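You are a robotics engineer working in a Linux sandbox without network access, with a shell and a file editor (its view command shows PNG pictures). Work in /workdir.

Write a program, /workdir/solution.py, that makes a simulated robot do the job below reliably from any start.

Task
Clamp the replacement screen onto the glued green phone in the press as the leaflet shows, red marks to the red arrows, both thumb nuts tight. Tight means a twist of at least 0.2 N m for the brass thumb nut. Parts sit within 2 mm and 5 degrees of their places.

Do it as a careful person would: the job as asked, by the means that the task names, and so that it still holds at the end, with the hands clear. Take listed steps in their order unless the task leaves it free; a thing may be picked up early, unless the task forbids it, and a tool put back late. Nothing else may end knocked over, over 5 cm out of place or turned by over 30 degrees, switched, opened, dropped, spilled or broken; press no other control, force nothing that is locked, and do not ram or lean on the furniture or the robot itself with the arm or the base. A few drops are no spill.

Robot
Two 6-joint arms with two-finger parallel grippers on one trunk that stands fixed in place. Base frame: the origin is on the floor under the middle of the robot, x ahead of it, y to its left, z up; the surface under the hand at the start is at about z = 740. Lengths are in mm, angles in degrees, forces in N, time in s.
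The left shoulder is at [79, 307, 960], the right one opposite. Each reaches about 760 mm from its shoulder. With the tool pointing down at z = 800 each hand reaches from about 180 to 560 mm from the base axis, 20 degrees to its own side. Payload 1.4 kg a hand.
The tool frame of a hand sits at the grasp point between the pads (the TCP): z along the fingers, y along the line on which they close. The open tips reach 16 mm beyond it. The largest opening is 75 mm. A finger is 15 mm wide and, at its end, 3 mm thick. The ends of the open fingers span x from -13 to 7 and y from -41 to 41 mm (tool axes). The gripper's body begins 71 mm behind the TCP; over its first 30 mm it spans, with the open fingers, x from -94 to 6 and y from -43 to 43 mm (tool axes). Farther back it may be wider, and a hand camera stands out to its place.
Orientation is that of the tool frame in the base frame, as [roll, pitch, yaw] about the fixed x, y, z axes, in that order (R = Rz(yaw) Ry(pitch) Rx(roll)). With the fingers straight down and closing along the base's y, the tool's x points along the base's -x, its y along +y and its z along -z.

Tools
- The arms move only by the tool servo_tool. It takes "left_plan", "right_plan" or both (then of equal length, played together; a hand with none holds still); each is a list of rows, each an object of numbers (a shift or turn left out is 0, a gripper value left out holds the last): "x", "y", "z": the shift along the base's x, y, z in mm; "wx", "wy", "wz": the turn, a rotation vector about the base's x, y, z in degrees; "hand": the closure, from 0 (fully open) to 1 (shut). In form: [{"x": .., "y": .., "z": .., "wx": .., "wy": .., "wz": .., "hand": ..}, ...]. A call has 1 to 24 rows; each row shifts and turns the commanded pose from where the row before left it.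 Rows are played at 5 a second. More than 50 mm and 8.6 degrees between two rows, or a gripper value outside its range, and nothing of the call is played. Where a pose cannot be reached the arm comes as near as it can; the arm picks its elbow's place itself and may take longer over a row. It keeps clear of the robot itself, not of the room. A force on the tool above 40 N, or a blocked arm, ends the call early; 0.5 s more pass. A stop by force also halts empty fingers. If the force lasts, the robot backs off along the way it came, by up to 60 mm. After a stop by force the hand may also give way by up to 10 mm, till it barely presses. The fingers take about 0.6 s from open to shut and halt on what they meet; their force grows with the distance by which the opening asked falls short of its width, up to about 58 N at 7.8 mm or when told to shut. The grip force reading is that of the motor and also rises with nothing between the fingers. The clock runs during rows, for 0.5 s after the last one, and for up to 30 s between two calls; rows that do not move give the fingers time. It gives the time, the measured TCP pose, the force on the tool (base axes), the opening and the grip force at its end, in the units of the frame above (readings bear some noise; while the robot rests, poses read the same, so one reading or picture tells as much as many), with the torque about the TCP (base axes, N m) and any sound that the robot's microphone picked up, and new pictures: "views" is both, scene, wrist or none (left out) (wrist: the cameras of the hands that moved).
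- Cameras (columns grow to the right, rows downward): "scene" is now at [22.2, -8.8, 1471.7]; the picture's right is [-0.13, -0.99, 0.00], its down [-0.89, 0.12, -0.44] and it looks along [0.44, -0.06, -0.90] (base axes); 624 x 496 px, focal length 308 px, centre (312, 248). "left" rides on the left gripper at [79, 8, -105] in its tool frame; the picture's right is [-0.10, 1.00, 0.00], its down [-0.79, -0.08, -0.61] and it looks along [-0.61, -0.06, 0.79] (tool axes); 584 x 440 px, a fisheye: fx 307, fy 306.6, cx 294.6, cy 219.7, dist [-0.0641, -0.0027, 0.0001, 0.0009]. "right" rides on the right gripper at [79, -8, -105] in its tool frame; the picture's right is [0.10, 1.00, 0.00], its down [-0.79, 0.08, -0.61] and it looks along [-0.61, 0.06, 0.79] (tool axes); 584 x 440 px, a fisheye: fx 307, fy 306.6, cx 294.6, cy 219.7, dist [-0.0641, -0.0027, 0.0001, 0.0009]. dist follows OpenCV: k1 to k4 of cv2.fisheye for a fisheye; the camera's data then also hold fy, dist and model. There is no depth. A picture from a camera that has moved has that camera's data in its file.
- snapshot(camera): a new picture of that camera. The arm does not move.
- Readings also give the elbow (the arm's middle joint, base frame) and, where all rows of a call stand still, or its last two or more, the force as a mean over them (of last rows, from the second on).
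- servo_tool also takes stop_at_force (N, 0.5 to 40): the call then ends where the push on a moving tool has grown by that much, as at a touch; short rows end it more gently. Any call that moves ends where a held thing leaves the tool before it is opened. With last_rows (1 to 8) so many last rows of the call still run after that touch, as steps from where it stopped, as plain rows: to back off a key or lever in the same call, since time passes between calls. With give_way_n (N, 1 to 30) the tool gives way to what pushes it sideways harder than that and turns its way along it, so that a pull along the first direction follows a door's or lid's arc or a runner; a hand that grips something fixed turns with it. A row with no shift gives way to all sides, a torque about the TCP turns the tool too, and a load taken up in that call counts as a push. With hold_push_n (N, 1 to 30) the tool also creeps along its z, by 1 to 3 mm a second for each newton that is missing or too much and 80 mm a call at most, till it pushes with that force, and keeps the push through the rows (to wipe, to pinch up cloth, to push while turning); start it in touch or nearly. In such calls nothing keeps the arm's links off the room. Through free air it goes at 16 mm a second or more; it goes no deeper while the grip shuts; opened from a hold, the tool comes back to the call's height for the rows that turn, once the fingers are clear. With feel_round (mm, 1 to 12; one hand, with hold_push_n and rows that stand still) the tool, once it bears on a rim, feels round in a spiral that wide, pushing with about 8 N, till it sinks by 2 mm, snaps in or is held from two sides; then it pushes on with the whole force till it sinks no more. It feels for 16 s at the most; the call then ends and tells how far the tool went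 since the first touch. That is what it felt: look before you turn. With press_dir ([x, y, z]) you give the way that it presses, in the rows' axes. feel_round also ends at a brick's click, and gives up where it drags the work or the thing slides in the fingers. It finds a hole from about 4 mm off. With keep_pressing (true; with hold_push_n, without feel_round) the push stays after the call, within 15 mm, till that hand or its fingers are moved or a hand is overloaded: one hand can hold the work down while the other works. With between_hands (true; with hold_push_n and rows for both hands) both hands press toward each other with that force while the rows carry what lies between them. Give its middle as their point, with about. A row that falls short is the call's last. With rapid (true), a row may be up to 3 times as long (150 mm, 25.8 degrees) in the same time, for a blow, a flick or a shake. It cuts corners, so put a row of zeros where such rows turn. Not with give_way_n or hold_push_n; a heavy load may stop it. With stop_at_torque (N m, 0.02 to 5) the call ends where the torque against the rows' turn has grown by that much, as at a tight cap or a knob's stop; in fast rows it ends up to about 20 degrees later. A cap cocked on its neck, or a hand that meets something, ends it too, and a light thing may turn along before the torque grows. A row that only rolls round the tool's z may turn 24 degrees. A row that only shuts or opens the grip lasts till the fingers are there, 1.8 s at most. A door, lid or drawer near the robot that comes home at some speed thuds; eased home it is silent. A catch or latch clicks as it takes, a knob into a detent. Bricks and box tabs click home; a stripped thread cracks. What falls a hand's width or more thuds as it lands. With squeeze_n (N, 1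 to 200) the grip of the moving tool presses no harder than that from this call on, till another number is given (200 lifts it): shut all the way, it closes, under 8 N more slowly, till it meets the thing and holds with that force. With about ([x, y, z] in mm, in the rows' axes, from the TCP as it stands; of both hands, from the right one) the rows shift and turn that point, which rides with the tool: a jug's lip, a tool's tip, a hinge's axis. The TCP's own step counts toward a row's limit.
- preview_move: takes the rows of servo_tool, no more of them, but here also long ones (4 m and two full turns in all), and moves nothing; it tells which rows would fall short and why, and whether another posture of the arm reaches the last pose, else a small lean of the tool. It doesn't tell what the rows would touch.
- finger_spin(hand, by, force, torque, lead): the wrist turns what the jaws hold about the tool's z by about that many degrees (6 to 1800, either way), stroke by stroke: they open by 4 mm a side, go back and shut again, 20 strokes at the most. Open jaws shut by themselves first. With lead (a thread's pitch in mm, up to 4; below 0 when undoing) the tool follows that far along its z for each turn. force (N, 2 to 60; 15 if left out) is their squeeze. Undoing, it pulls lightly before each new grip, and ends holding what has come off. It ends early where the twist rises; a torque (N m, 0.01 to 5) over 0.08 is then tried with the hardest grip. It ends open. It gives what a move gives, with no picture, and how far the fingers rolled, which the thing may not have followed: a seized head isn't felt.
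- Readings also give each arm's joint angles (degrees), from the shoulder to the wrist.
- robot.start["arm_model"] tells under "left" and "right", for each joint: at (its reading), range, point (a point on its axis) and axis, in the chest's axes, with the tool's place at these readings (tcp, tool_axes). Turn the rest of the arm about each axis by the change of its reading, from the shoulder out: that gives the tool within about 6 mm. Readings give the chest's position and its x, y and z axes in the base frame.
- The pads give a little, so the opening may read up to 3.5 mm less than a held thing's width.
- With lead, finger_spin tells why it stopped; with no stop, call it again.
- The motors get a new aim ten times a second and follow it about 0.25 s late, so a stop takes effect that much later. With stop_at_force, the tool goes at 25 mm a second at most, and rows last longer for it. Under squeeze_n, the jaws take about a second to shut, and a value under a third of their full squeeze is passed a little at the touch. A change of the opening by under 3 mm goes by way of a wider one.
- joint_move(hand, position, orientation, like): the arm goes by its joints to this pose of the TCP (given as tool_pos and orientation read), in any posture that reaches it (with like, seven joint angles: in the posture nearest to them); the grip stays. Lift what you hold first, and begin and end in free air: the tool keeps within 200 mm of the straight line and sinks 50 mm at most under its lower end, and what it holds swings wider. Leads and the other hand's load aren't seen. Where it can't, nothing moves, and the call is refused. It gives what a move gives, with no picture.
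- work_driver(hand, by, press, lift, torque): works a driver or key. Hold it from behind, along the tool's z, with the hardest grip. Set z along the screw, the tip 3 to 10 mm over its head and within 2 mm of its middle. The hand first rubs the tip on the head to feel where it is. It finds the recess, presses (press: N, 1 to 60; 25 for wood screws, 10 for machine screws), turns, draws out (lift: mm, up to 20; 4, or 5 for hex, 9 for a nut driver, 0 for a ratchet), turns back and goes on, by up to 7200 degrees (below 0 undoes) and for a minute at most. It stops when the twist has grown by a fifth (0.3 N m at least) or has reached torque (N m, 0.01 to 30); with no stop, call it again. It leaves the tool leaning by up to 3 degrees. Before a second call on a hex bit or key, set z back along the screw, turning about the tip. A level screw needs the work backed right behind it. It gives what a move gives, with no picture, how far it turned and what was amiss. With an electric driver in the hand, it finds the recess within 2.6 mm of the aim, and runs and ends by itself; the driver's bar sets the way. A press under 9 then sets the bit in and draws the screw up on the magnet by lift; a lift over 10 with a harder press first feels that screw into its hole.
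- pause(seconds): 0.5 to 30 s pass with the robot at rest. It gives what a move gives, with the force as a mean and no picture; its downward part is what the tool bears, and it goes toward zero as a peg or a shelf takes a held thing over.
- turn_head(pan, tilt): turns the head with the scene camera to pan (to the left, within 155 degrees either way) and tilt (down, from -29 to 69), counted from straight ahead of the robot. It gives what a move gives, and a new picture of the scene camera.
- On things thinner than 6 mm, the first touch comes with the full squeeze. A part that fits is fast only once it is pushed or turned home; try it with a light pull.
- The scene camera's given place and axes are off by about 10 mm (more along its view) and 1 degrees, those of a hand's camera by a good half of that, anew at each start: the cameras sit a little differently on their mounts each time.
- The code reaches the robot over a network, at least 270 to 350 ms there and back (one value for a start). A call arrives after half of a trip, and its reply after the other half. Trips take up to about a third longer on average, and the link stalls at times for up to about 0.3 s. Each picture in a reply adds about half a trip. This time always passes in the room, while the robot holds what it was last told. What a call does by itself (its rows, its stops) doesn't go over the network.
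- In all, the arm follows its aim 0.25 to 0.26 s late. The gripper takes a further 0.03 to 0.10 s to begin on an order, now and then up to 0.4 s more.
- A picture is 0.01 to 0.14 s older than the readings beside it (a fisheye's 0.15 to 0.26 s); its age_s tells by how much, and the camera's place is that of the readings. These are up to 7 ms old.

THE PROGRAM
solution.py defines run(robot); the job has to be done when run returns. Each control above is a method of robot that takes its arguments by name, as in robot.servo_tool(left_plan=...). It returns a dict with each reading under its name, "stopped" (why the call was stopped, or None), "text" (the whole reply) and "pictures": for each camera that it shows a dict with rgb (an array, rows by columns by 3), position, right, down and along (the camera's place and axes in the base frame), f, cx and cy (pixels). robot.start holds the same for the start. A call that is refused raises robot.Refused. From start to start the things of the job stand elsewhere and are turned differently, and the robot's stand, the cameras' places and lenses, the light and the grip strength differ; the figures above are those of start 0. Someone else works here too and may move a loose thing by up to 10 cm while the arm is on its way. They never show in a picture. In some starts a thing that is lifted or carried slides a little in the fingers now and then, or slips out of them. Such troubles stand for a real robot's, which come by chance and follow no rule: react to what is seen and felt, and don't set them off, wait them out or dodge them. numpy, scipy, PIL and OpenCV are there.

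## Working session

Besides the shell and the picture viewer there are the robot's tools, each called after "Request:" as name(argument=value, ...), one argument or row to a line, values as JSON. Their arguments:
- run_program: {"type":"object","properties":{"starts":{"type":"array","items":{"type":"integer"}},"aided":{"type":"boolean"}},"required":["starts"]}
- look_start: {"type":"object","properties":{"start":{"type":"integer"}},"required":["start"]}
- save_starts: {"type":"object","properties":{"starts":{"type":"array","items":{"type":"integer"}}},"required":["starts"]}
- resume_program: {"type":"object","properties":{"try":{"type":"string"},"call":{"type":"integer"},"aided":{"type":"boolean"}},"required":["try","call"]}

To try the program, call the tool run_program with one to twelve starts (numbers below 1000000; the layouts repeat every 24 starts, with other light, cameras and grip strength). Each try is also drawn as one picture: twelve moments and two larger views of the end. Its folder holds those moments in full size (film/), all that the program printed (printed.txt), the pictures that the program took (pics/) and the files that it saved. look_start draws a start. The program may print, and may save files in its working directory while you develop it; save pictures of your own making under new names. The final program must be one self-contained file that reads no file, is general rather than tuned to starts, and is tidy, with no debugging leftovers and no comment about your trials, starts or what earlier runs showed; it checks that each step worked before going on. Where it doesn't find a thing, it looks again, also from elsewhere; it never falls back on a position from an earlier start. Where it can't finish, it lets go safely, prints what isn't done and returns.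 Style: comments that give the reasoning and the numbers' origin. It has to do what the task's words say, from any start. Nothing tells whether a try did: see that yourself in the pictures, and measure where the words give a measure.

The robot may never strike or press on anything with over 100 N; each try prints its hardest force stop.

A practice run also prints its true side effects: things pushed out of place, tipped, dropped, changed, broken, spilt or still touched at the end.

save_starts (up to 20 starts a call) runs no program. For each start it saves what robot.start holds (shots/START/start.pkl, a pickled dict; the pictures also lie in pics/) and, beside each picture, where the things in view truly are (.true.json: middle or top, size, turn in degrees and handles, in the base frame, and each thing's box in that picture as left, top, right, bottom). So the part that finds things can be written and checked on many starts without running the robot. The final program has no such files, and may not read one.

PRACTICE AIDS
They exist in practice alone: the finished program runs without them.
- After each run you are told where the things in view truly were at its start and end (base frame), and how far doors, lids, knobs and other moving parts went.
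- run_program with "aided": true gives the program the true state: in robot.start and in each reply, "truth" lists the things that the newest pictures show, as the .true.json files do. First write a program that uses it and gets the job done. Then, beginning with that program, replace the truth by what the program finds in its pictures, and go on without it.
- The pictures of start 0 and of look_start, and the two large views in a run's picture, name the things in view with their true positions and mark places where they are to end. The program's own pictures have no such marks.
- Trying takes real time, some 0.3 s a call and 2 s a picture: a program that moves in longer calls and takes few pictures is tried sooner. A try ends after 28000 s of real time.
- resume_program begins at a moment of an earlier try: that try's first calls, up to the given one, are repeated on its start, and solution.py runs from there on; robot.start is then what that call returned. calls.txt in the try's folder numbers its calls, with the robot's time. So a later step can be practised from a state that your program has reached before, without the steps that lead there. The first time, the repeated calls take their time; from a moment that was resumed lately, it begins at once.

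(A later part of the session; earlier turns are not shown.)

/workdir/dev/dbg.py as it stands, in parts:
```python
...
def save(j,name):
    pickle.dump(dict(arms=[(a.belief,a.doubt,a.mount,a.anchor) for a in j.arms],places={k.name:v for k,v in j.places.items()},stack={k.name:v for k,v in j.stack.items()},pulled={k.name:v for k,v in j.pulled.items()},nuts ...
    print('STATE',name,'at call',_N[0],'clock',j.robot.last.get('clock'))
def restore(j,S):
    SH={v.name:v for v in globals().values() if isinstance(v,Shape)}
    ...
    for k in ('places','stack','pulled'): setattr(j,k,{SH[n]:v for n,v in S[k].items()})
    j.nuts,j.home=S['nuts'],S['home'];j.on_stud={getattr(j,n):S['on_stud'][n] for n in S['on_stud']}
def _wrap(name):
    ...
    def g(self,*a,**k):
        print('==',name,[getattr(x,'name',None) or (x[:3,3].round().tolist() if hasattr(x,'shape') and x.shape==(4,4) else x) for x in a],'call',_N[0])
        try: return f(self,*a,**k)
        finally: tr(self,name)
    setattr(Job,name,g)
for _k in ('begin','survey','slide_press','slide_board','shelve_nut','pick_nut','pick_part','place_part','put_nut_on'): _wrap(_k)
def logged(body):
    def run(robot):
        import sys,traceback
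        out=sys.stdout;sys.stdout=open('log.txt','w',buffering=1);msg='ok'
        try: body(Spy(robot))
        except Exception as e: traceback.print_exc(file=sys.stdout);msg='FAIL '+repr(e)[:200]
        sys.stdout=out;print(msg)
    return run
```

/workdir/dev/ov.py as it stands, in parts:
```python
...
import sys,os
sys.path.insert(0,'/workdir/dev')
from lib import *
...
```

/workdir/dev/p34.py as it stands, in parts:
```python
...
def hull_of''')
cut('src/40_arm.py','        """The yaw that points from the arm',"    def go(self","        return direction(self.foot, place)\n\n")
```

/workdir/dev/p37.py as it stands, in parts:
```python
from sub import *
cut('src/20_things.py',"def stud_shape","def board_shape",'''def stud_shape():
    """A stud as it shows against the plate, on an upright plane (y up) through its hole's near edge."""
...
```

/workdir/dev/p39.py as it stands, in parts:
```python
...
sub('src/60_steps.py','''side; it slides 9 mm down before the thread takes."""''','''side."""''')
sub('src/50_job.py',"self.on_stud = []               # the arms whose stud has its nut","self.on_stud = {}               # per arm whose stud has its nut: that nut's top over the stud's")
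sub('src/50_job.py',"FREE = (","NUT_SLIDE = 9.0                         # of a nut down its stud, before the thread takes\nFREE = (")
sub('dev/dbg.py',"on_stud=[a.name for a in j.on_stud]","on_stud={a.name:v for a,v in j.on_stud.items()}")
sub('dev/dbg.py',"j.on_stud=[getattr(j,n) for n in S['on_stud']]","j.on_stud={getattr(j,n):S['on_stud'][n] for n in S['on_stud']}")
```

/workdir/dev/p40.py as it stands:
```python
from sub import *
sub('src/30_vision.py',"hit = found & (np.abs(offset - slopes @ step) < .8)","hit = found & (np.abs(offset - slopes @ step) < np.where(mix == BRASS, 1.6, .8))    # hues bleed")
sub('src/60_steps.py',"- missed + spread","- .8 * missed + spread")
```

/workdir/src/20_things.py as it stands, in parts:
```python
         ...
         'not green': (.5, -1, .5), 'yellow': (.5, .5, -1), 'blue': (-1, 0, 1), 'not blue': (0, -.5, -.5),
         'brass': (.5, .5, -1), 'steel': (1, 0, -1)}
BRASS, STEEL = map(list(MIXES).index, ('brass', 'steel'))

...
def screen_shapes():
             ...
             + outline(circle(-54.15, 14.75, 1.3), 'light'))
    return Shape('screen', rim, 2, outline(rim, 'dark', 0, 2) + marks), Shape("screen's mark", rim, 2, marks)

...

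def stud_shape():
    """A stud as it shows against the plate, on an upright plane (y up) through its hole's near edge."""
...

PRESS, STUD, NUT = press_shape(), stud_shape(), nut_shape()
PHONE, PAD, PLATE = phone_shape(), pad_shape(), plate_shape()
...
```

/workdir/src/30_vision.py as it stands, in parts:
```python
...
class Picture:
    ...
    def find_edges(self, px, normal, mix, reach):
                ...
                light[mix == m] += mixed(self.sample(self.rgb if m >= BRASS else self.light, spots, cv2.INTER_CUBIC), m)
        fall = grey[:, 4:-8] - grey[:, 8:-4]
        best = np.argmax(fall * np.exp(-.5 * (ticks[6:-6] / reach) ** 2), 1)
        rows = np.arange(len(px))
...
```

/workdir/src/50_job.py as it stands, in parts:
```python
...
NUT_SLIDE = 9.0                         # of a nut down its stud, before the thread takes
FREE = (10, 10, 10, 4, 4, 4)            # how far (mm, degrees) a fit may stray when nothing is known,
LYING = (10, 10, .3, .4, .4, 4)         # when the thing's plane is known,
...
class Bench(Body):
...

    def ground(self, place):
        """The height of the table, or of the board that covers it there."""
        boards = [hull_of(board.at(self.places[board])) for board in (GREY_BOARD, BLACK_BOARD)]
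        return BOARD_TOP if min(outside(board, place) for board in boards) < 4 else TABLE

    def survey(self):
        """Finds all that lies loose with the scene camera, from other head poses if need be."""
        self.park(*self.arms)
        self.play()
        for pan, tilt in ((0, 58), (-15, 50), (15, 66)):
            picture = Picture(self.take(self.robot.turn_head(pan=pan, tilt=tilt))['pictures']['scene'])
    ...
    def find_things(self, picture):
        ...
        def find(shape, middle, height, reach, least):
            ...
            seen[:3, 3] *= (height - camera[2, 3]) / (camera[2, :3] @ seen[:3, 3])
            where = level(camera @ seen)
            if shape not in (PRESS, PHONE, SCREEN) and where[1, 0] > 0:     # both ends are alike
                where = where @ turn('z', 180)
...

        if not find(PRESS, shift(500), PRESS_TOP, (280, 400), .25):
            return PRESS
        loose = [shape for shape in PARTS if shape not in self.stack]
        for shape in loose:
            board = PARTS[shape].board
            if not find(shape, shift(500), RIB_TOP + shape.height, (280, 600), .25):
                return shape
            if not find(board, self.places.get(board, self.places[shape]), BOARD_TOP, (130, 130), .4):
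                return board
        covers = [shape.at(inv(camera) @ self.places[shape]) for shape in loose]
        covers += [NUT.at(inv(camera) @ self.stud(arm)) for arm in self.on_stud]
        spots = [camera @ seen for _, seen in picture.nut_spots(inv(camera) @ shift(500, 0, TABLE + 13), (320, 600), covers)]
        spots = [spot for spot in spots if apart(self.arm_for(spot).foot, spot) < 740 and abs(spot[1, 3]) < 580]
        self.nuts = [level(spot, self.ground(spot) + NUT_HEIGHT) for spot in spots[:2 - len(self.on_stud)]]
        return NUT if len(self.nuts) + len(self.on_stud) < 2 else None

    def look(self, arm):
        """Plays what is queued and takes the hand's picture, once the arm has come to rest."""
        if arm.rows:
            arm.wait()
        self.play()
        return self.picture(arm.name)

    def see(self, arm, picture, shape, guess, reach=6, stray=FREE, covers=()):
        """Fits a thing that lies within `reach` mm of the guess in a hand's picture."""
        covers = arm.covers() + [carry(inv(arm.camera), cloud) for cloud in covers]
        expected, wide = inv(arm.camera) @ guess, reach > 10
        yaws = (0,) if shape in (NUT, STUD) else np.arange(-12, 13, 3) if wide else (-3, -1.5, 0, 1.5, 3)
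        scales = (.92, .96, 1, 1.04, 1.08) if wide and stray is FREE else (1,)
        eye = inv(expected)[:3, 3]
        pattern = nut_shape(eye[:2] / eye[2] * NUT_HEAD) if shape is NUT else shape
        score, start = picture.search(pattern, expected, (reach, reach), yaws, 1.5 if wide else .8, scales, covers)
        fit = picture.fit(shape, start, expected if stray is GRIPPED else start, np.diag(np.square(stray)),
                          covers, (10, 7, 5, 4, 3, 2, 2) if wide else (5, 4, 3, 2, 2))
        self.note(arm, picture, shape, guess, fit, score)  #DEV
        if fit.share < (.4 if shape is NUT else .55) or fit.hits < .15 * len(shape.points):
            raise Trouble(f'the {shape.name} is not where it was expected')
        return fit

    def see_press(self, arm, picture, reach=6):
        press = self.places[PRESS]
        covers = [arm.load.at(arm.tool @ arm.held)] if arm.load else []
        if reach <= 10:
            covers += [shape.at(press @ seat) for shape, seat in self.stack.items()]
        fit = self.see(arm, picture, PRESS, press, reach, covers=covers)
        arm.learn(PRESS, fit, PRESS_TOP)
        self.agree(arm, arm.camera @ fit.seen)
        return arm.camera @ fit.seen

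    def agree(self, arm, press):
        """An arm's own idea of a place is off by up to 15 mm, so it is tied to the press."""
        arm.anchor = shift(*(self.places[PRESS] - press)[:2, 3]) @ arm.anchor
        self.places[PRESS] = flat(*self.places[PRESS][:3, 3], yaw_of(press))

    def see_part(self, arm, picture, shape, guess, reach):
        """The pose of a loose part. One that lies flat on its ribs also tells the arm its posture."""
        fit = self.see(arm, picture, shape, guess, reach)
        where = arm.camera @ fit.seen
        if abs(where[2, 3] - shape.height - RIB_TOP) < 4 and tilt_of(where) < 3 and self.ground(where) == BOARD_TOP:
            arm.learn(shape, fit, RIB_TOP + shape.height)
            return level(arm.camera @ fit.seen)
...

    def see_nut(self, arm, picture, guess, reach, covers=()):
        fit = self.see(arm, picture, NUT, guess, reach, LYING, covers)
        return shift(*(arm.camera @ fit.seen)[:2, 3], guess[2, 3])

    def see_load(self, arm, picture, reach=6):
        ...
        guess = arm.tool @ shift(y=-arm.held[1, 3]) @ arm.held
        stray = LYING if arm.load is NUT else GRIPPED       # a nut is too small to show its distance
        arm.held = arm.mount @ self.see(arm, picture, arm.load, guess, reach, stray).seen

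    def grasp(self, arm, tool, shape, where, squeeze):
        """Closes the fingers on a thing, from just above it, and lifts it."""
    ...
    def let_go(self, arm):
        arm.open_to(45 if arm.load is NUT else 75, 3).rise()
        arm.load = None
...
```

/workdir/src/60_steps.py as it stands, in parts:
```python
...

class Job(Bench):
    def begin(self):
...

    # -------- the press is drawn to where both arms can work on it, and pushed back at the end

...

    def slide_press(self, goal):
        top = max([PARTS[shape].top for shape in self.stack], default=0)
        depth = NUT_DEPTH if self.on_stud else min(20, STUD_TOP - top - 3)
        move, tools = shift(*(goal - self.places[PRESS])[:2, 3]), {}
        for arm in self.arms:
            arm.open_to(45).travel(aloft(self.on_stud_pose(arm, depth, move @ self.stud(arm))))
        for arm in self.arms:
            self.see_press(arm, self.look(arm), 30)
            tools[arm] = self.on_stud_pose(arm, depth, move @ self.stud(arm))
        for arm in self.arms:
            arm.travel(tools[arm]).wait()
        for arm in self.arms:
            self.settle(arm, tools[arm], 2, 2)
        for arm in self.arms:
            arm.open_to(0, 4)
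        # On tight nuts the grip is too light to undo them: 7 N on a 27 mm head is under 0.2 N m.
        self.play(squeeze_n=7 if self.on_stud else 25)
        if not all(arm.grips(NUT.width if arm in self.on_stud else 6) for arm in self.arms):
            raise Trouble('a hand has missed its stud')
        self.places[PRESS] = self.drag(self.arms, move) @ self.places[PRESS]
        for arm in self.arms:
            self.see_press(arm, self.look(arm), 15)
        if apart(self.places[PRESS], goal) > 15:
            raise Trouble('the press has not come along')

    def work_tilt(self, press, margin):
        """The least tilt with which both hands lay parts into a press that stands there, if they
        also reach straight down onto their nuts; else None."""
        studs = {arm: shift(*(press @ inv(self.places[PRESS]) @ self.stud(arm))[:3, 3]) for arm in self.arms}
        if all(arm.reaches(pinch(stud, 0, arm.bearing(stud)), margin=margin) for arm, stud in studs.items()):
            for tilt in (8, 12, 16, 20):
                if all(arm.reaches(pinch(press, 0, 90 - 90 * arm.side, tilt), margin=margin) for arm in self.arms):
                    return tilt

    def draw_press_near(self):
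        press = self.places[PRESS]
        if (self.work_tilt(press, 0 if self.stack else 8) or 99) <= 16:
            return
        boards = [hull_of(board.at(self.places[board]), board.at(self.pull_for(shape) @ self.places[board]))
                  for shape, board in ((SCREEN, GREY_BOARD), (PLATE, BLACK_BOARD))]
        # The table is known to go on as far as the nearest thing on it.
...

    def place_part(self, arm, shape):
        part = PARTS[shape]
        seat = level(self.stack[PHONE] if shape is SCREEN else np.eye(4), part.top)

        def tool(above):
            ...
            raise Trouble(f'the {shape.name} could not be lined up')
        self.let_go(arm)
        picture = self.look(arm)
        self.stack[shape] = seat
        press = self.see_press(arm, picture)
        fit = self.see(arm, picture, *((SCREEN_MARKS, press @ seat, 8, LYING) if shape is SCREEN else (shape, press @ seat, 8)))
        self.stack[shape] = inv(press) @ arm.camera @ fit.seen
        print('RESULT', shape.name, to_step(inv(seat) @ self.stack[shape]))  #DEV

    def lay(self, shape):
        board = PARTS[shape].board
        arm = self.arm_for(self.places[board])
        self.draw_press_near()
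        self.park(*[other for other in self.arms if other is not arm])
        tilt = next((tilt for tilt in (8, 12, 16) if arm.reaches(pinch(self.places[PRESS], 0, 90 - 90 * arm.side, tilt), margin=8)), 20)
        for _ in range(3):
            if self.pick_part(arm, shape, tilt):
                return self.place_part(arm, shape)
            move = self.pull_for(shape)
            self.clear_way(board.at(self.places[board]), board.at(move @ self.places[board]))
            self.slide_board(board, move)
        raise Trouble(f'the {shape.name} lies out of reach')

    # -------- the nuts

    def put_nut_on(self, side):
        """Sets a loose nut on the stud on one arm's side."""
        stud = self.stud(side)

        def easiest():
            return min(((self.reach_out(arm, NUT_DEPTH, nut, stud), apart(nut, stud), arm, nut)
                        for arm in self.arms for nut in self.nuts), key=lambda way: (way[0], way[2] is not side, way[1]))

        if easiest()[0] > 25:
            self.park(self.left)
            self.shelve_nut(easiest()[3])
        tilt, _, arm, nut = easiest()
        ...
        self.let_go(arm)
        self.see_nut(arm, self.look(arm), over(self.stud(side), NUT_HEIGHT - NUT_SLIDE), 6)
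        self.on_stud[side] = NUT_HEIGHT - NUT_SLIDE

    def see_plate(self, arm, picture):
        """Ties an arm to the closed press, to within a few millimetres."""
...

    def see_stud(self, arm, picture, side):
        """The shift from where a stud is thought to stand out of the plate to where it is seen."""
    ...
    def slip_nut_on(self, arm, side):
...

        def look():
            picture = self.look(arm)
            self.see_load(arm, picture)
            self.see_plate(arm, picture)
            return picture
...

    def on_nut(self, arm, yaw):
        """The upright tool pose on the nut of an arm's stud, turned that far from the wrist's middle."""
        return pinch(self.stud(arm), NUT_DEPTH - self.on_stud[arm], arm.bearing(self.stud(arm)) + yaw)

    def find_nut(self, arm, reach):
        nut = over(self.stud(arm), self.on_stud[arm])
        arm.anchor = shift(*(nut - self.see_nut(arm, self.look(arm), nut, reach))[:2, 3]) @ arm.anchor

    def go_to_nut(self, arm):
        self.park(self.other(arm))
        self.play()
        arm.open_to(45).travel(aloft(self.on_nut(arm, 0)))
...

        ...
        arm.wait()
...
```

View /workdir/view/a.png

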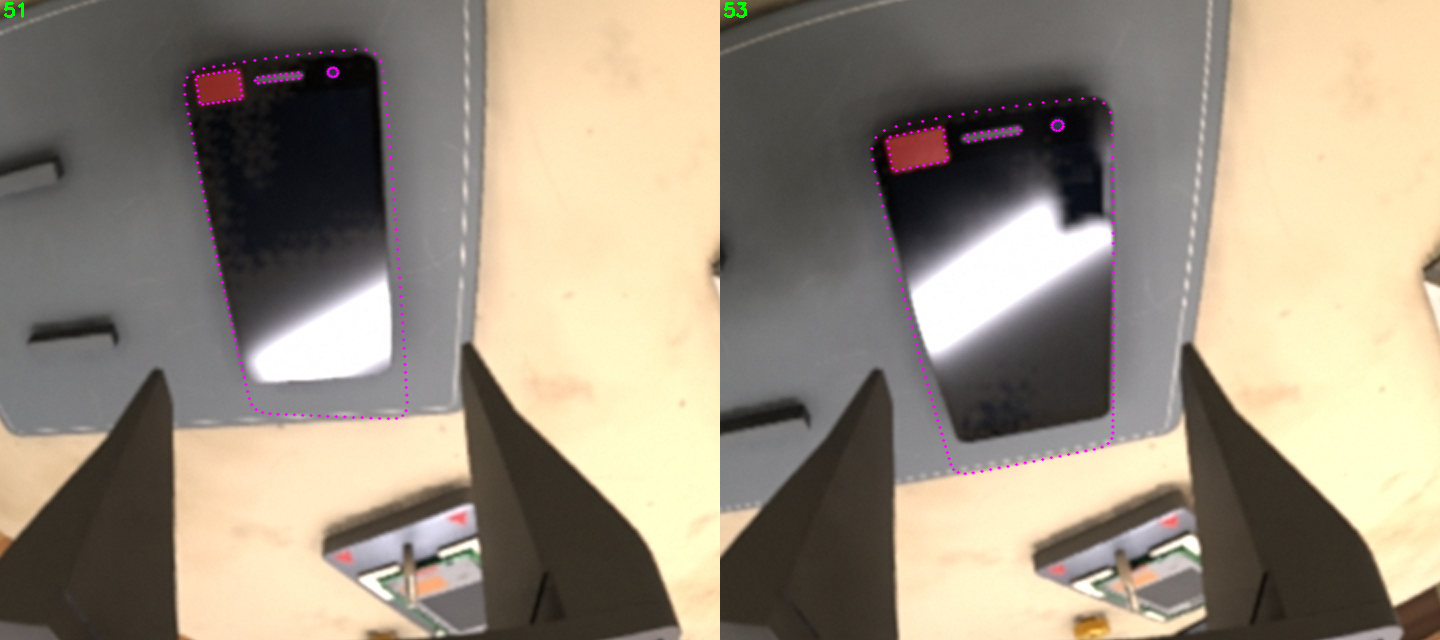

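```bash
cd /workdir && cp -r src src_v3 && cd dev && cat > ed1.py <<'EOF'
from sub import *
T,V,A,J,S='src/20_things.py','src/30_vision.py','src/40_arm.py','src/50_job.py','src/60_steps.py'
sub(T,"""         'brass': (.5, .5, -1), 'steel': (1, 0, -1)}
BRASS, STEEL = map(list(MIXES).index, ('brass', 'steel'))""","""         'glass': (-.4, -.4, -.2), 'brass': (.5, .5, -1), 'steel': (1, 0, -1)}
GLASS, BRASS, STEEL = map(list(MIXES).index, ('glass', 'brass', 'steel'))""")
sub(T,"outline(rim, 'dark', 0, 2) + marks)","outline(rim, 'glass', 0, 2) + marks)")
sub(T,"def stud_shape():",'''def nut_on_stud_shape():
    """Seen from -x. Its near wall mirrors the plate and is left out; the stud shows in its hole."""
    rim = circle(0, 0, NUT_RADIUS, 36)
    hole = np.array(outline(circle(0, 0, 2.8, 10), 'brass')) * (1, 1, 1, -1, -1, 1, 1, 1)
    return Shape('nut on its stud', rim, NUT_HEIGHT, [*hole, *(s for s in outline(rim, 'brass', -.4) if s[0] > -3)])


def stud_shape():''')
sub(T,"PRESS, STUD, NUT = press_shape(), stud_shape(), nut_shape()","PRESS, STUD, NUT, NUT_ON_STUD = press_shape(), stud_shape(), nut_shape(), nut_on_stud_shape()")
sub(V,"""        fall = grey[:, 4:-8] - grey[:, 8:-4]
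""","""        glare = (mix == GLASS) & (grey[:, 0] < -200)        # where black glass mirrors a lamp
        grey[glare], light[glare] = -grey[glare], -light[glare]
        fall = grey[:, 4:-8] - grey[:, 8:-4]
""")
cut(J,"    def see(self","    def agree(",'''    def see(self, arm, picture, shape, guess, reach=6, stray=FREE, covers=()):
        """Fits a thing that lies within `reach` mm of the guess in a hand's picture."""
        covers = arm.covers() + [carry(inv(arm.camera), cloud) for cloud in covers]
        expected, wide, metal = inv(arm.camera) @ guess, reach > 10, shape in (NUT, NUT_ON_STUD, STUD)
        yaws = (0,) if metal else np.arange(-12, 13, 3) if wide else (-3, -1.5, 0, 1.5, 3)
        eye = inv(expected)[:3, 3]
        pattern = nut_shape(eye[:2] / eye[2] * NUT_HEAD) if shape is NUT else shape

        def search(*scales):
            return picture.search(pattern, expected, (reach, reach), yaws, 1.5 if wide else .8, scales, covers)[1]

        starts, passes = [search(1)], [(5, 4, 3, 2, 2)] + [(10, 7, 5, 4, 3, 2, 2)] * wide
        if wide and stray is FREE:      # it may lie higher, lower or aslant
            starts += [search(.92, .96), search(1.04, 1.08, 1.14)]
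            starts += [starts[0] @ turn(axis, by) for axis in 'xy' for by in (-12, 12)]
        fit = max((picture.fit(shape, start, expected if stray is GRIPPED else start, np.diag(np.square(stray)), covers, reaches)
                   for start in starts for reaches in passes), key=lambda fit: fit.hits)
        self.note(arm, picture, shape, guess, fit, 0)  #DEV
        if fit.share < (.4 if metal else .55) or fit.hits < .15 * len(shape.points):
            raise Trouble(f'the {shape.name} is not where it was expected')
        return fit

    def see_press(self, arm, picture, reach=6):
        press = self.places[PRESS]
        covers = [arm.load.at(arm.tool @ arm.held)] if arm.load else []
        if PLATE in self.stack:         # it hides the brackets, and gives the place less exactly
            seat = shift(z=PARTS[PLATE].top)
            seen = self.see(arm, picture, PLATE, press @ seat, max(reach, 25), LYING, covers).seen @ inv(seat)
        else:
            covers += [shape.at(press @ seat) for shape, seat in self.stack.items() if reach <= 10]
            fit = self.see(arm, picture, PRESS, press, reach, covers=covers)
            arm.learn(PRESS, fit, PRESS_TOP)
            seen = fit.seen
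        self.agree(arm, arm.camera @ seen)
        return arm.camera @ seen

''')
sub(J,'''    def see_nut(self, arm, picture, guess, reach, covers=()):
        fit = self.see(arm, picture, NUT, guess, reach, LYING, covers)
''','''    def see_nut(self, arm, picture, guess, reach, shape=NUT):
        fit = self.see(arm, picture, shape, flat(*guess[:3, 3], direction(arm.camera, guess)), reach, LYING)
''')
sub(J,"arm.open_to(45 if arm.load is NUT else 75, 3).rise()","arm.open_to(arm.opening + 20, 3).rise()")
EOF
python ed1.py && cat > a23.py <<'EOF'
# offline refit of logged looks: a23.py shape reach stray RUN[:n,n]...
import sys;sys.path.insert(0,'/workdir/dev')
from ov import *
import time
class A:
    covers=Arm.covers
ims=[]
B=Bench.__new__(Bench);last=[None]
def note(a,p,s,g,f,sc): last[0]=f
B.note=note
names=sys.argv[1].split('>');reach=float(sys.argv[2]);stray=globals()[sys.argv[3]]
for run in sys.argv[4:]:
    run,_,ns=run.partition(':');d,L=load_run(run)
    for e in L:
        if e['shape']!=names[0] or (ns and str(e['n']) not in ns.split(',')): continue
        sh=SH[names[-1]];p=load_pic(d,L,e['n']);a=A();a.opening,a.mount,a.camera=e['opening'],e['mount'],e['camera']
        g=e['guess']
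        if sh is NUT_ON_STUD:
            if g[2,3]<785 or a.opening<30: continue
            g=flat(*g[:3,3],direction(a.camera,g))
        t=time.time()
        try: B.see(a,p,sh,g,reach,stray)
        except Trouble as x: print(x)
        f=last[0];print(run,e['n'],'share %.2f (was %.2f) hits %.0f'%(f.share,e['share'],f.hits),to_step(inv(g)@a.camera@f.seen),'%.1fs'%(time.time()-t))
        c=p.pixels(f.seen[:3,3]).astype(int);r=40 if sh.length<40 else 150;c=np.clip(c,r,(584-r,440-r))
        im=np.ascontiguousarray(draw(p,[(sh,f.seen)],3 if r==40 else 2,[c[0]-r,c[1]-r,c[0]+r,c[1]+r]));cv2.putText(im,str(e['n']),(3,16),0,.6,(0,255,0),2);ims.append(im)
tile(ims[:30 if r==40 else 6],6 if r==40 else min(3,len(ims)))
EOF
cd .. && python dev/a23.py screen 45 FREE 020_start0:51 && python dev/a23.py 'nut>nut on its stud' 8 LYING 030_start7 029_start7 028_start7 027_start7
```

```text
020_start0 51 share 0.88 (was 0.62) hits 146 [-5.67 -6.41 -1.32  0.46 -0.04 -1.9 ] 0.8s
030_start7 8 share 0.93 (was 0.71) hits 28 [-2.53  0.54 -0.03 -0.    0.03  0.  ] 0.0s
030_start7 10 share 0.97 (was 0.73) hits 29 [-0.36 -2.23 -0.02 -0.01 -0.    0.  ] 0.0s
030_start7 39 share 0.93 (was 0.73) hits 28 [-3.8   0.96 -0.02 -0.01 -0.01  0.  ] 0.0s
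030_start7 41 share 1.00 (was 0.76) hits 30 [-0.75 -4.02 -0.02 -0.   -0.01  0.  ] 0.0s
030_start7 79 share 0.90 (was 0.61) hits 27 [-2.17  0.57 -0.03  0.01  0.03  0.  ] 0.0s
030_start7 81 share 1.00 (was 0.36) hits 30 [-0.33 -2.58 -0.02  0.    0.    0.  ] 0.0s
029_start7 42 share 0.90 (was 0.60) hits 27 [-0.81  0.41 -0.04 -0.01  0.03  0.  ] 0.0s
029_start7 64 share 1.00 (was 0.71) hits 30 [ 0.65  0.17 -0.    0.05  0.02  0.  ] 0.1s
029_start7 67 share 0.83 (was 0.73) hits 25 [-5.45 -0.66 -0.    0.    0.    0.  ] 0.0s
029_start7 69 share 0.97 (was 0.73) hits 29 [ 1.32 -3.8  -0.03  0.01  0.01  0.  ] 0.0s
029_start7 106 share 0.93 (was 0.48) hits 28 [-4.13 -0.47 -0.01  0.01 -0.01  0.  ] 0.0s
029_start7 108 share 0.93 (was 0.56) hits 28 [-0.88 -2.55 -0.03  0.    0.03  0.  ] 0.0s
```

View /workdir/view/a.png

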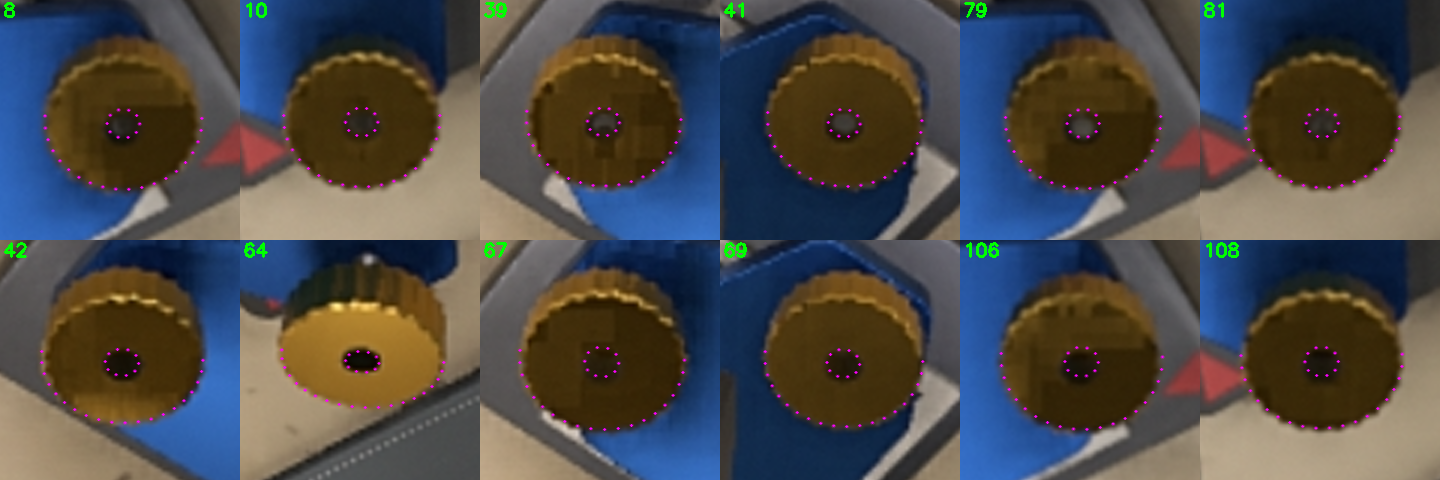

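```bash
cd /workdir && sed -i 's/            if g\[2,3\]<785 or a.opening<30: continue/            if g[2,3]>785 and a.opening>30: continue\n            reach=6 if a.opening<30 else 45/' dev/a23.py && python dev/a23.py 'nut>nut on its stud' 8 LYING $(cd runs; ls -d 019* 02[0-9]*) | awk '{print}' | cut -c1-120
```

```text
019_start2 10 share 0.73 (was 0.80) hits 22 [12.41 -5.8   0.01 -0.    0.02 -0.  ] 0.1s
019_start2 12 share 0.67 (was 1.00) hits 20 [-0.94 -1.69  0.01 -0.01 -0.   -0.  ] 0.1s
019_start6 10 share 0.83 (was 0.86) hits 25 [ 5.11 -3.4   0.    0.01  0.03  0.  ] 0.0s
019_start6 12 share 0.87 (was 0.93) hits 26 [-0.02 -1.79  0.02 -0.01  0.02 -0.  ] 0.1s
020_start7 176 share 0.67 (was 1.00) hits 20 [-3.54  3.02  0.01  0.    0.   -0.  ] 0.1s
020_start7 178 share 0.97 (was 0.89) hits 29 [ 0.87  0.36  0.01 -0.    0.01 -0.  ] 0.1s
020_start7 182 share 1.00 (was 0.81) hits 21 [ 0.51 -0.08 -0.03  0.01  0.06  0.  ] 0.0s
020_start7 190 share 0.90 (was 0.82) hits 19 [-0.11 -0.37  0.01 -0.04 -0.03 -0.  ] 0.0s
020_start7 197 share 1.00 (was 0.76) hits 30 [10.99 -3.49  0.   -0.01  0.   -0.  ] 0.1s
020_start7 199 share 1.00 (was 0.74) hits 30 [-0.25 -0.34 -0.01 -0.01 -0.    0.  ] 0.1s
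020_start7 205 share 1.00 (was 1.00) hits 22 [-0.58  0.08 -0.01 -0.    0.01  0.  ] 0.0s
020_start7 209 share 0.95 (was 0.97) hits 21 [-0.38  0.12  0.03  0.   -0.09 -0.  ] 0.0s
021_start7 7 share 0.67 (was 0.96) hits 20 [-3.33  3.2   0.01  0.    0.   -0.  ] 0.1s
021_start7 9 share 0.80 (was 0.93) hits 24 [ 0.45  0.33  0.01  0.    0.01 -0.  ] 0.1s
021_start7 18 share 0.95 (was 0.86) hits 20 [ 0.24  0.02 -0.03  0.    0.05  0.  ] 0.0s
021_start7 23 share 0.86 (was 0.16) hits 18 [-0.13 -0.5  -0.    0.01 -0.01  0.  ] 0.0s
022_start7 7 share 0.73 (was 0.97) hits 22 [-2.94  3.14  0.01 -0.01  0.   -0.  ] 0.0s
022_start7 9 share 0.80 (was 0.85) hits 24 [ 0.02  0.2   0.   -0.01  0.    0.  ] 0.0s
022_start7 16 share 1.00 (was 0.67) hits 21 [ 1.38  0.08 -0.02  0.    0.04  0.  ] 0.0s
022_start7 22 share 1.00 (was 0.63) hits 21 [ 0.03  0.13 -0.01  0.01  0.04  0.  ] 0.0s
022_start7 26 share 0.95 (was 0.63) hits 20 [ 0.21  0.3   0.02 -0.   -0.05 -0.  ] 0.0s
022_start7 28 share 1.00 (was 0.63) hits 21 [-0.14  0.25 -0.   -0.    0.01  0.  ] 0.0s
022_start7 32 share 1.00 (was 0.62) hits 21 [ 0.16  0.23  0.02  0.   -0.06 -0.  ] 0.0s
022_start7 39 share 1.00 (was 0.58) hits 21 [-0.15  0.19 -0.   -0.    0.01  0.  ] 0.0s
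022_start7 43 share 0.95 (was 0.65) hits 20 [ 0.24  0.35  0.02 -0.01 -0.07 -0.  ] 0.0s
022_start7 48 share 0.95 (was 0.74) hits 20 [-0.17  0.25 -0.   -0.    0.01  0.  ] 0.0s
022_start7 50 share 1.00 (was 0.67) hits 21 [-0.11  0.02 -0.01 -0.01  0.02  0.  ] 0.0s
022_start7 56 share 1.00 (was 0.63) hits 21 [-0.1   0.23 -0.   -0.    0.01  0.  ] 0.0s
022_start7 58 share 1.00 (was 0.70) hits 21 [-0.2   0.21 -0.   -0.    0.01  0.  ] 0.0s
023_start7 7 share 1.00 (was 0.84) hits 30 [-1.74  2.76  0.01 -0.    0.02 -0.  ] 0.0s
023_start7 9 share 1.00 (was 0.75) hits 30 [ 0.15  0.37  0.01 -0.    0.01 -0.  ] 0.0s
023_start7 14 share 1.00 (was 0.63) hits 21 [-0.18  0.01 -0.03 -0.01  0.06  0.  ] 0.0sTraceback (most recent call last):
  File "/workdir/dev/a23.py", line 13, in <module>
    run,_,ns=run.partition(':');d,L=load_run(run)
                                    ~~~~~~~~^^^^^
  File "/workdir/dev/ov.py", line 6, in load_run
    d=glob.glob(f'/workdir/runs/{run}')[0];L=pickle.load(open(d+'/log.pkl','rb'))
                                                         ~~~~^^^^^^^^^^^^^^^^^^^
FileNotFoundError: [Errno 2] No such file or directory: '/workdir/runs/024_start7/log.pkl'
```

View /workdir/view/a.png

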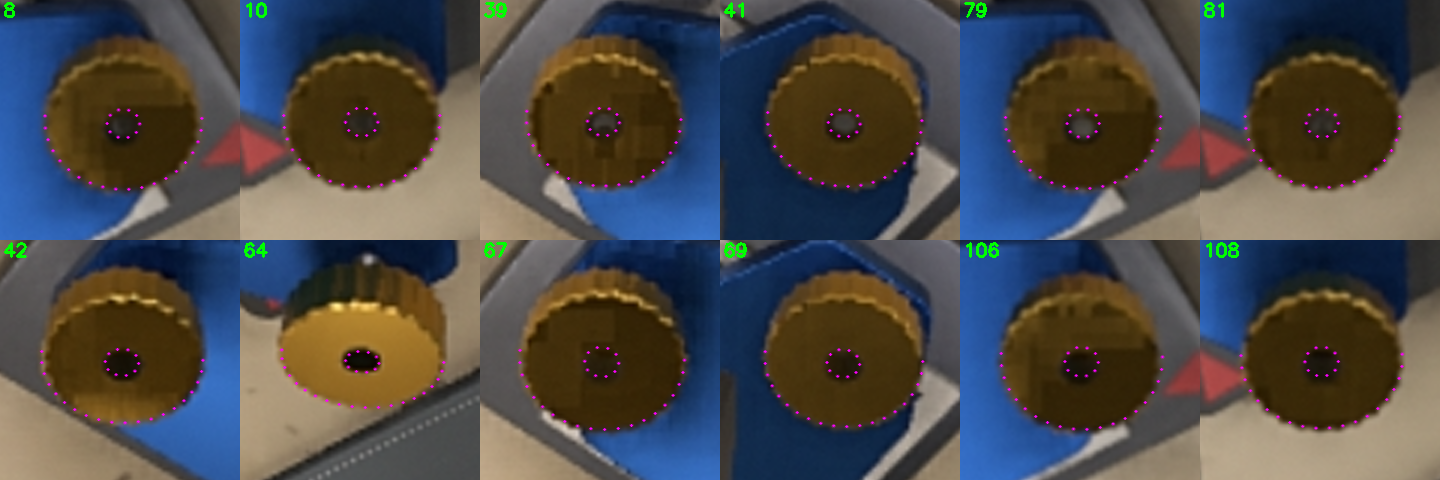

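```bash
cd /workdir && sed -i 's/NUT_ON_STUD/NUT_TOP/g; s/nut_on_stud_shape/nut_top_shape/g' src/*.py dev/a23.py && cd dev && cat > ed2.py <<'EOF'
from sub import *
T,V,A,J,S='src/20_things.py','src/30_vision.py','src/40_arm.py','src/50_job.py','src/60_steps.py'
sub(T,'''"""Seen from -x. Its near wall mirrors the plate and is left out; the stud shows in its hole."""''','''"""Only the hole and the far rim, seen from -x: over the press the near wall mirrors the plate."""''')
sub(T,"'nut on its stud'",'''"nut's top"''')
cut(J,"        stray = LYING if arm.load is NUT","    def grasp",'''        # A nut is too small to show its distance.
        shape, stray = (NUT_TOP, LYING) if arm.load is NUT else (arm.load, GRIPPED)
        arm.held = arm.mount @ self.see(arm, picture, shape, guess, reach, stray).seen

''')
cut(J,"    def ground(","    def survey",'''    def ground(self, place):
        """The height of the table, or of what covers it there."""
        tops = [(shape, self.places[shape]) for shape in (GREY_BOARD, BLACK_BOARD, PRESS)]
        tops += [(shape, self.places[PRESS] @ seat) for shape, seat in self.stack.items()]
        return max([top[2, 3] for shape, top in tops if outside(hull_of(shape.at(top)), place) < 4], default=TABLE)

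''')
cut(J,"        if not find(PRESS,","    def look(",'''        if not find(PRESS, shift(500), PRESS_TOP, (280, 400), .25):
            return PRESS
        loose = [shape for shape in PARTS if shape not in self.stack]
        for shape in loose:
            board = PARTS[shape].board
            # A part that is needed later may lie hidden under one that has slipped out of the fingers.
            if not find(shape, shift(500), RIB_TOP + shape.height, (280, 600), .25):
                if shape is loose[0] or shape not in self.places:
                    return shape
            if not find(board, self.places.get(board, self.places[shape]), BOARD_TOP, (130, 130), .4):
                return board
        covers = [shape.at(inv(camera) @ self.places[shape]) for shape in loose]
        covers += [NUT.at(inv(camera) @ over(self.stud(arm), top)) for arm, top in self.on_stud.items()]
        spots = [camera @ seen for _, seen in picture.nut_spots(inv(camera) @ shift(500, 0, TABLE + 13), (320, 600), covers)]
        spots = [spot for spot in spots if apart(self.arm_for(spot).foot, spot) < 740 and abs(spot[1, 3]) < 580]
        self.nuts = []
        for spot in spots[:2 - len(self.on_stud)]:      # it lies on the highest thing in its line of sight
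            tops = np.array([PRESS_TOP + PARTS[PLATE].top, PRESS_TOP, BOARD_TOP, TABLE]) + NUT_HEIGHT
            places = [shift(*on_plane(shift(z=top - 2), camera, spot), top) for top in tops]
            self.nuts.append(next(nut for nut in places if self.ground(nut) > nut[2, 3] - NUT_HEIGHT - 2))
        return NUT if len(self.nuts) + len(self.on_stud) < 2 else None

''')
sub(J,"where = level(camera @ seen)\n","where = level(camera @ seen, height)\n")
cut(S,"class Job(Bench):","    # -------- the press is drawn",'''# Twists (N m) beyond the arm's own friction, which scatters by about 0.05: a nut has met the plate;
# it is tight, with room over the 0.2 that is asked. The hardest grip slips at about 0.5.
SNUG, TIGHT = .12, .33


class Job(Bench):
    def __init__(self, robot):
        super().__init__(robot)
        self.home = None                # where the press stood at first
        self.friction = {}              # per arm: the twist that it reads while its nut runs free
        self.clamped = False

    def work(self):
        """Does whatever is still to do, from a fresh look at the bench."""
        self.free_hands()
        self.orient()
        for shape in PARTS:
            if shape not in self.stack:
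                self.lay(shape)
        for arm in (self.right, self.left):
            if arm not in self.on_stud:
                self.put_nut_on(arm)
        if not self.clamped:
            self.clamp()
        self.tidy_up()

    def undone(self):
        steps = [f'the {shape.name} is not in the press' for shape in PARTS if shape not in self.stack]
        steps += [f'the {arm.name} stud has no nut' for arm in self.arms if arm not in self.on_stud]
        return steps + ['the press or a board is not back in its place' if self.clamped else 'the nuts are not tight']

    def free_hands(self):
        """What is still held goes back to where it was taken from."""
        self.play()
        for arm in self.arms:
            if arm.load and arm.grips(arm.load.width):
                self.set_down(arm, arm.taken_from)
            elif arm.load or arm.opening < 70:
                self.let_go(arm)
        self.park(*self.arms)
        self.play()

    def orient(self):
        """Finds the things, and tunes both hands' cameras on their fingers and on the press."""
        self.survey()
        if self.home is None:
            self.home = self.places[PRESS]
            for arm in self.arms:
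                pictures = Picture(self.robot.start['pictures'][arm.name]), self.picture(arm.name)
                arm.mount = inv(max(map(arm.find_mount, pictures), key=lambda fit: fit.hits).seen)
        for arm in self.arms:
            arm.open_to(75).travel(self.on_stud_pose(arm, -55))
        for arm in self.arms:
            self.see_press(arm, self.look(arm), 85)

''')
sub(J,'''from other head poses if need be."""
        self.park(*self.arms)
        self.play()
''','''from other head poses if need be."""
''')
cut(S,"    def slide_press","    def work_tilt",'''    def slide_press(self, goal):
        """Both hands take the press by its studs, or by the nuts on them."""
        move, top = shift(*(goal - self.places[PRESS])[:2, 3]), max([PARTS[shape].top for shape in self.stack], default=0)

        def tool(arm):
            depth = NUT_DEPTH - self.on_stud[arm] if arm in self.on_stud else min(20, STUD_TOP - top - 3)
            return self.on_stud_pose(arm, depth, move @ self.stud(arm))

        for arm in self.arms:
            arm.open_to(45).travel(aloft(tool(arm)))
        for arm in self.arms:
            self.see_press(arm, self.look(arm), 30)
        for arm in self.arms:
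            arm.travel(tool(arm)).wait()
        for arm in self.arms:
            self.settle(arm, tool(arm), 2, 2)
        for arm in self.arms:
            arm.open_to(0, 4)
        # On tight nuts the grip is too light to undo them: at 12 N the fingers slip at about 0.12 N m.
        self.play(squeeze_n=12 if self.on_stud else 25)
        if not all(arm.grips(NUT.width if arm in self.on_stud else 6) for arm in self.arms):
            raise Trouble('a hand has missed its stud')
        self.places[PRESS] = self.drag(self.arms, move) @ self.places[PRESS]
        for arm in self.arms:
            self.see_press(arm, self.look(arm), 15)
        if apart(self.places[PRESS], goal) > 15:
            raise Trouble('the press has not come along')

    def tidy_up(self):
        """What was drawn near goes back, to within 2 or 3 cm of where it stood."""
        away = (self.places[PRESS] - self.home)[:2, 3]
        if np.linalg.norm(away) > 38:
            self.slide_press(shift(*away * 20 / np.linalg.norm(away)) @ self.home)
        for board, move in list(self.pulled.items()):
            if apart(move, np.eye(4)) > 30:
                self.park(self.other(self.arm_for(self.places[board])))
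                self.slide_board(board, inv(move))
        self.park(*self.arms)
        self.play()

''')
cut(S,"        self.let_go(arm)\n        picture = self.look(arm)","    # -------- the nuts",'''        self.let_go(arm)

    def inspect(self, arm, shape):
        """Whether a part sits within 2 mm and 5 degrees of its place; if so it joins the stack."""
        picture, seat = self.look(arm), self.seat(shape)
        press = self.see_press(arm, picture, covers=[shape.at(self.places[PRESS] @ seat)])
        fit = self.see(arm, picture, *((SCREEN_MARKS, press @ seat, 8, LYING) if shape is SCREEN else (shape, press @ seat, 8)))
        off = inv(press @ seat) @ arm.camera @ fit.seen
        print('RESULT', shape.name, to_step(off))  #DEV
        if apart(off, np.eye(4)) < 2 and off[2, 3] < 2 and max(tilt_of(off), abs(yaw_of(off))) < 5:
            self.stack[shape] = seat @ level(off, 0)
        return shape in self.stack

    def lay(self, shape):
        board = PARTS[shape].board
        arm = self.arm_for(self.places[board])
        self.draw_press_near()
        self.park(self.other(arm))
        tilt = next((tilt for tilt in (8, 12, 16) if arm.reaches(pinch(self.places[PRESS], 0, 90 - 90 * arm.side, tilt), margin=8)), 20)
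        if apart(self.places[shape], self.places[PRESS]) < 8:       # left there by an earlier attempt
            arm.open_to(75).travel(aloft(pinch(self.places[PRESS], 0, 90 - 90 * arm.side, tilt)))
            if self.inspect(arm, shape):
                return
        for _ in range(3):
            if self.pick_part(arm, shape, tilt):
                self.place_part(arm, shape)
                if not self.inspect(arm, shape):
                    raise Trouble(f'the {shape.name} has not settled in its place')
                return
            move = self.pull_for(shape)
            self.clear_way(board.at(self.places[board]), board.at(move @ self.places[board]))
            self.slide_board(board, move)
        raise Trouble(f'the {shape.name} lies out of reach')

''')
sub(S,'''    def place_part(self, arm, shape):
        part = PARTS[shape]
        seat = level(self.stack[PHONE] if shape is SCREEN else np.eye(4), part.top)
''','''    def seat(self, shape):
        """A part's place in the press's frame. The screen goes where the phone has come to lie."""
        return level(self.stack[PHONE] if shape is SCREEN else np.eye(4), PARTS[shape].top)

    def place_part(self, arm, shape):
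        part, seat = PARTS[shape], self.seat(shape)
''')
sub(J,'''    def see_press(self, arm, picture, reach=6):
        press = self.places[PRESS]
        covers = [arm.load.at(arm.tool @ arm.held)] if arm.load else []
''','''    def see_press(self, arm, picture, reach=6, covers=()):
        press = self.places[PRESS]
        covers = [arm.load.at(arm.tool @ arm.held)] if arm.load else list(covers)
''')
sub(S,'''        stud = self.stud(side)

        def easiest''','''        self.draw_press_near()
        stud = self.stud(side)

        def easiest''')
sub(S,'''        self.park(*[other for other in self.arms if other is not arm])
        self.pick_nut''','''        self.park(self.other(arm))
        self.pick_nut''')
sub(S,"NUT_HEIGHT - NUT_SLIDE), 6)\n","NUT_HEIGHT - NUT_SLIDE), 6, NUT_TOP)\n")
cut(S,"    def see_plate","    def see_stud","")
sub(S,"self.see_plate(arm, picture)","self.see_press(arm, picture)")
cut(S,"    def on_nut",None,'''    def on_nut(self, arm, yaw):
        """The upright tool pose on the nut of an arm's stud, turned that far from the wrist's middle."""
        return pinch(self.stud(arm), NUT_DEPTH - self.on_stud[arm], arm.bearing(self.stud(arm)) + yaw)

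    def go_to_nut(self, arm):
        self.park(self.other(arm))
        self.play()
        nut = over(self.stud(arm), self.on_stud[arm])
        arm.open_to(45)
        for yaw, reach in ((0, 25), (90, 8)):
            arm.travel(aloft(self.on_nut(arm, yaw)))
            arm.anchor = shift(*(nut - self.see_nut(arm, self.look(arm), nut, reach, NUT_TOP))[:2, 3]) @ arm.anchor
        arm.go(self.on_nut(arm, 90), .2).wait()

    def swing(self, arm, end, step):
        """Turns the tool about the stud. The wrist's roll axis is 44 mm off the fingers, so all joints move."""
        start = wrap(yaw_of(arm.true_tool(arm.goal)) - yaw_of(self.on_nut(arm, 0)))
        for yaw in np.linspace(start, end, int(abs(end - start) / step) + 2)[1:]:
            arm.go(self.on_nut(arm, yaw), 3)
        arm.wait()
        self.play(rapid=True)

    def grip_nut(self, arm, yaw, squeeze):
        self.swing(arm, yaw, 23)
        self.settle(arm, self.on_nut(arm, yaw), 2.5, 2.5, 3)
        arm.open_to(0, 2)
        self.play(squeeze_n=squeeze)
        if not arm.grips(NUT.width):
            raise Trouble('the fingers have missed a nut on its stud')

    def spin_nut(self, arm, way=1):
        """Half a turn down (1) or up (-1) with a light grip. Gives the twist that is read."""
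        self.grip_nut(arm, 90 * way, 20)
        self.swing(arm, -90 * way, 15.5)
        arm.slacken().open_to(45, 2)
        self.on_stud[arm] -= way * NUT_LEAD / 2
        print('spin', arm.name, arm.torque[2], (arm.aim - arm.joints)[5], arm.force, arm.opening)  #DEV
        return arm.torque[2]

    def turn_nut(self, arm, wanted):
        """Turns a nut down, feeling its twist step by step, till it has that much. Gives the degrees."""
        turned = 0
        while turned < 1500:
            self.grip_nut(arm, 90, 200 if wanted > SNUG else 35)
            yaw, twist = 90, 0
            while yaw > -85 and twist < wanted:
                step = 20 if wanted <= SNUG else 5 if twist > SNUG or yaw == 90 else 10
                yaw, turned = yaw - step, turned + step
                self.swing(arm, yaw, 11)
                twist = arm.torque[2] - self.friction[arm]
                print(' %d:%.2f/%.1f' % (yaw, twist, (arm.aim - arm.joints)[5]), end='')  #DEV
            print(' turn', arm.name, arm.force, arm.opening)  #DEV
            arm.slacken().open_to(45, 2)
            if twist >= wanted:
                return turned
        raise Trouble('a nut turns and turns without getting tight')

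    def clamp(self):
        """Runs both nuts down before either is tightened, so that the plate presses evenly."""
        self.draw_press_near()
        for arm in (self.left, self.right):
            self.go_to_nut(arm)
            while self.on_stud[arm] > 1.5:      # it meets the plate with its top about level with the stud's
                self.friction.setdefault(arm, []).append(self.spin_nut(arm))
        # The first nut to meet the plate tips it a little, so it is eased until the other has come.
        self.turn_nut(self.right, SNUG)
        self.spin_nut(self.right, -1)
        self.go_to_nut(self.left)
        self.turn_nut(self.left, SNUG)
        # In turns, till a nut that was tight already is found to be so still.
        for count, arm in enumerate([self.right, self.left] * 4):
            self.go_to_nut(arm)
            if self.turn_nut(arm, TIGHT) <= 15 and count >= 2:
                self.clamped = True
                return
        raise Trouble('the nuts do not stay tight')
''')
sub(S,"arm.torque[2] - self.friction[arm]","arm.torque[2] - np.median(self.friction[arm])")
sub(S,"the twist that it reads while its nut runs free","the twists that it read while its nut ran free")
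sub(S,'''        """Half a turn down (1) or up (-1) with a light grip. Gives the twist that is read."""
        self.grip_nut(arm, 90 * way, 20)''','''        """Half a turn down (1), with a light grip, or up (-1). Gives the twist that is read."""
        self.grip_nut(arm, 90 * way, 20 if way > 0 else 50)''')
sub(J,"FREE = (10","NUT_LEAD = 1.0                          # of the M6 thread, per turn\nFREE = (10")
open('/workdir/src/70_run.py','w').write('''

def run(robot):
    job = Job(robot)
    for _ in range(10):
        try:
            job.work()
            print('The screen is clamped onto the phone and both nuts are tight.')
            return
        except (Trouble, robot.Refused) as trouble:
            print(f'Looking again, since {trouble}.')
    try:
        job.free_hands()
    except (Trouble, robot.Refused) as trouble:
        print(f'The hands may not be clear, since {trouble}.')
    print(f"Not done: {'; '.join(job.undone())}.")
''')
D='dev/dbg.py'
sub(D,"('begin','survey','slide_press','slide_board','shelve_nut','pick_nut','pick_part','place_part','put_nut_on')","('orient','survey','slide_press','slide_board','shelve_nut','pick_nut','pick_part','place_part','inspect','put_nut_on','go_to_nut','turn_nut','tidy_up','set_down','lay','clamp','free_hands')")
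sub(D,"""'call',_N[0])
        try""","""'call',_N[0],'t',getattr(self.robot,'last',{}).get('clock'))
        if name in ('lay','put_nut_on','clamp','tidy_up','free_hands') and self.home is not None: save(self,'s%d'%_N[0])
        try""")
sub(D,"home=j.home),","home=j.home,friction={a.name:v for a,v in j.friction.items()},clamped=j.clamped,loads=[(a.load and a.load.name,a.held,a.taken_from) for a in j.arms]),")
sub(D,"    print('STATE',name,'at call',_N[0],'clock',j.robot.last.get('clock'))\n","")
sub(D,"    j.nuts,j.home=","""    j.friction={getattr(j,n):v for n,v in S.get('friction',{}).items()};j.clamped=S.get('clamped',False)
    for a,s in zip(j.arms,S.get('loads',[])): a.load,a.held,a.taken_from=SH.get(s[0]),s[1],s[2]
    j.nuts,j.home=""")
open('/workdir/dev/e20.py','w').write('''_run=run
_work=Job.work
def _w(self):
    import traceback,sys
    if 'STATE' in globals() and self.home is None: restore(self,STATE)
    try: _work(self)
    except Trouble as t: print('TROUBLE call',_N[0],t,'|',' '.join(f.name for f in traceback.extract_tb(sys.exc_info()[2]) if len(f.name)>2));_TR.append(str(t));raise
Job.work=_w;_TR=[]
def run(robot):
    def body(r):
        _run(r);r.snapshot(camera='scene');print('END',r.last['clock'],'calls',_N[0])
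    logged(body)(robot)
    print(_TR,[l for l in open('log.txt') if l.startswith(('The screen is','Not done','END'))])
''')
EOF
python ed2.py && cd .. && cat > dev/build.sh <<'EOF'
#!/bin/bash
# build.sh [state.pkl] : dev build
cd /workdir
(for f in src/[1-8]*.py; do cat $f; echo; done; cat dev/dbg.py; [ -n "$1" ] && python dev/mkstate.py $1; cat dev/${2:-e20}.py) > solution.py
python -m py_compile solution.py && python -m pyflakes solution.py 2>/dev/null | head
EOF
chmod +x dev/build.sh && dev/build.sh; python -c "import solution"
```

```text
(no output)
```

```bash
cd /workdir && python - <<'EOF'
import pickle
S=pickle.load(open('runs/029_start7/down.pkl','rb'));print(S['on_stud'],S['home'][:2,3],S['places']['press'][:2,3]);S['friction']={'left':[.05],'right':[.05]};S['home'][0,3]+=60
pickle.dump(S,open('/tmp/st.pkl','wb'))
EOF
dev/build.sh /tmp/st.pkl
```

```text
{'right': 1.0, 'left': 1.0} [445.  45.] [405.25253924  49.60817453]
```

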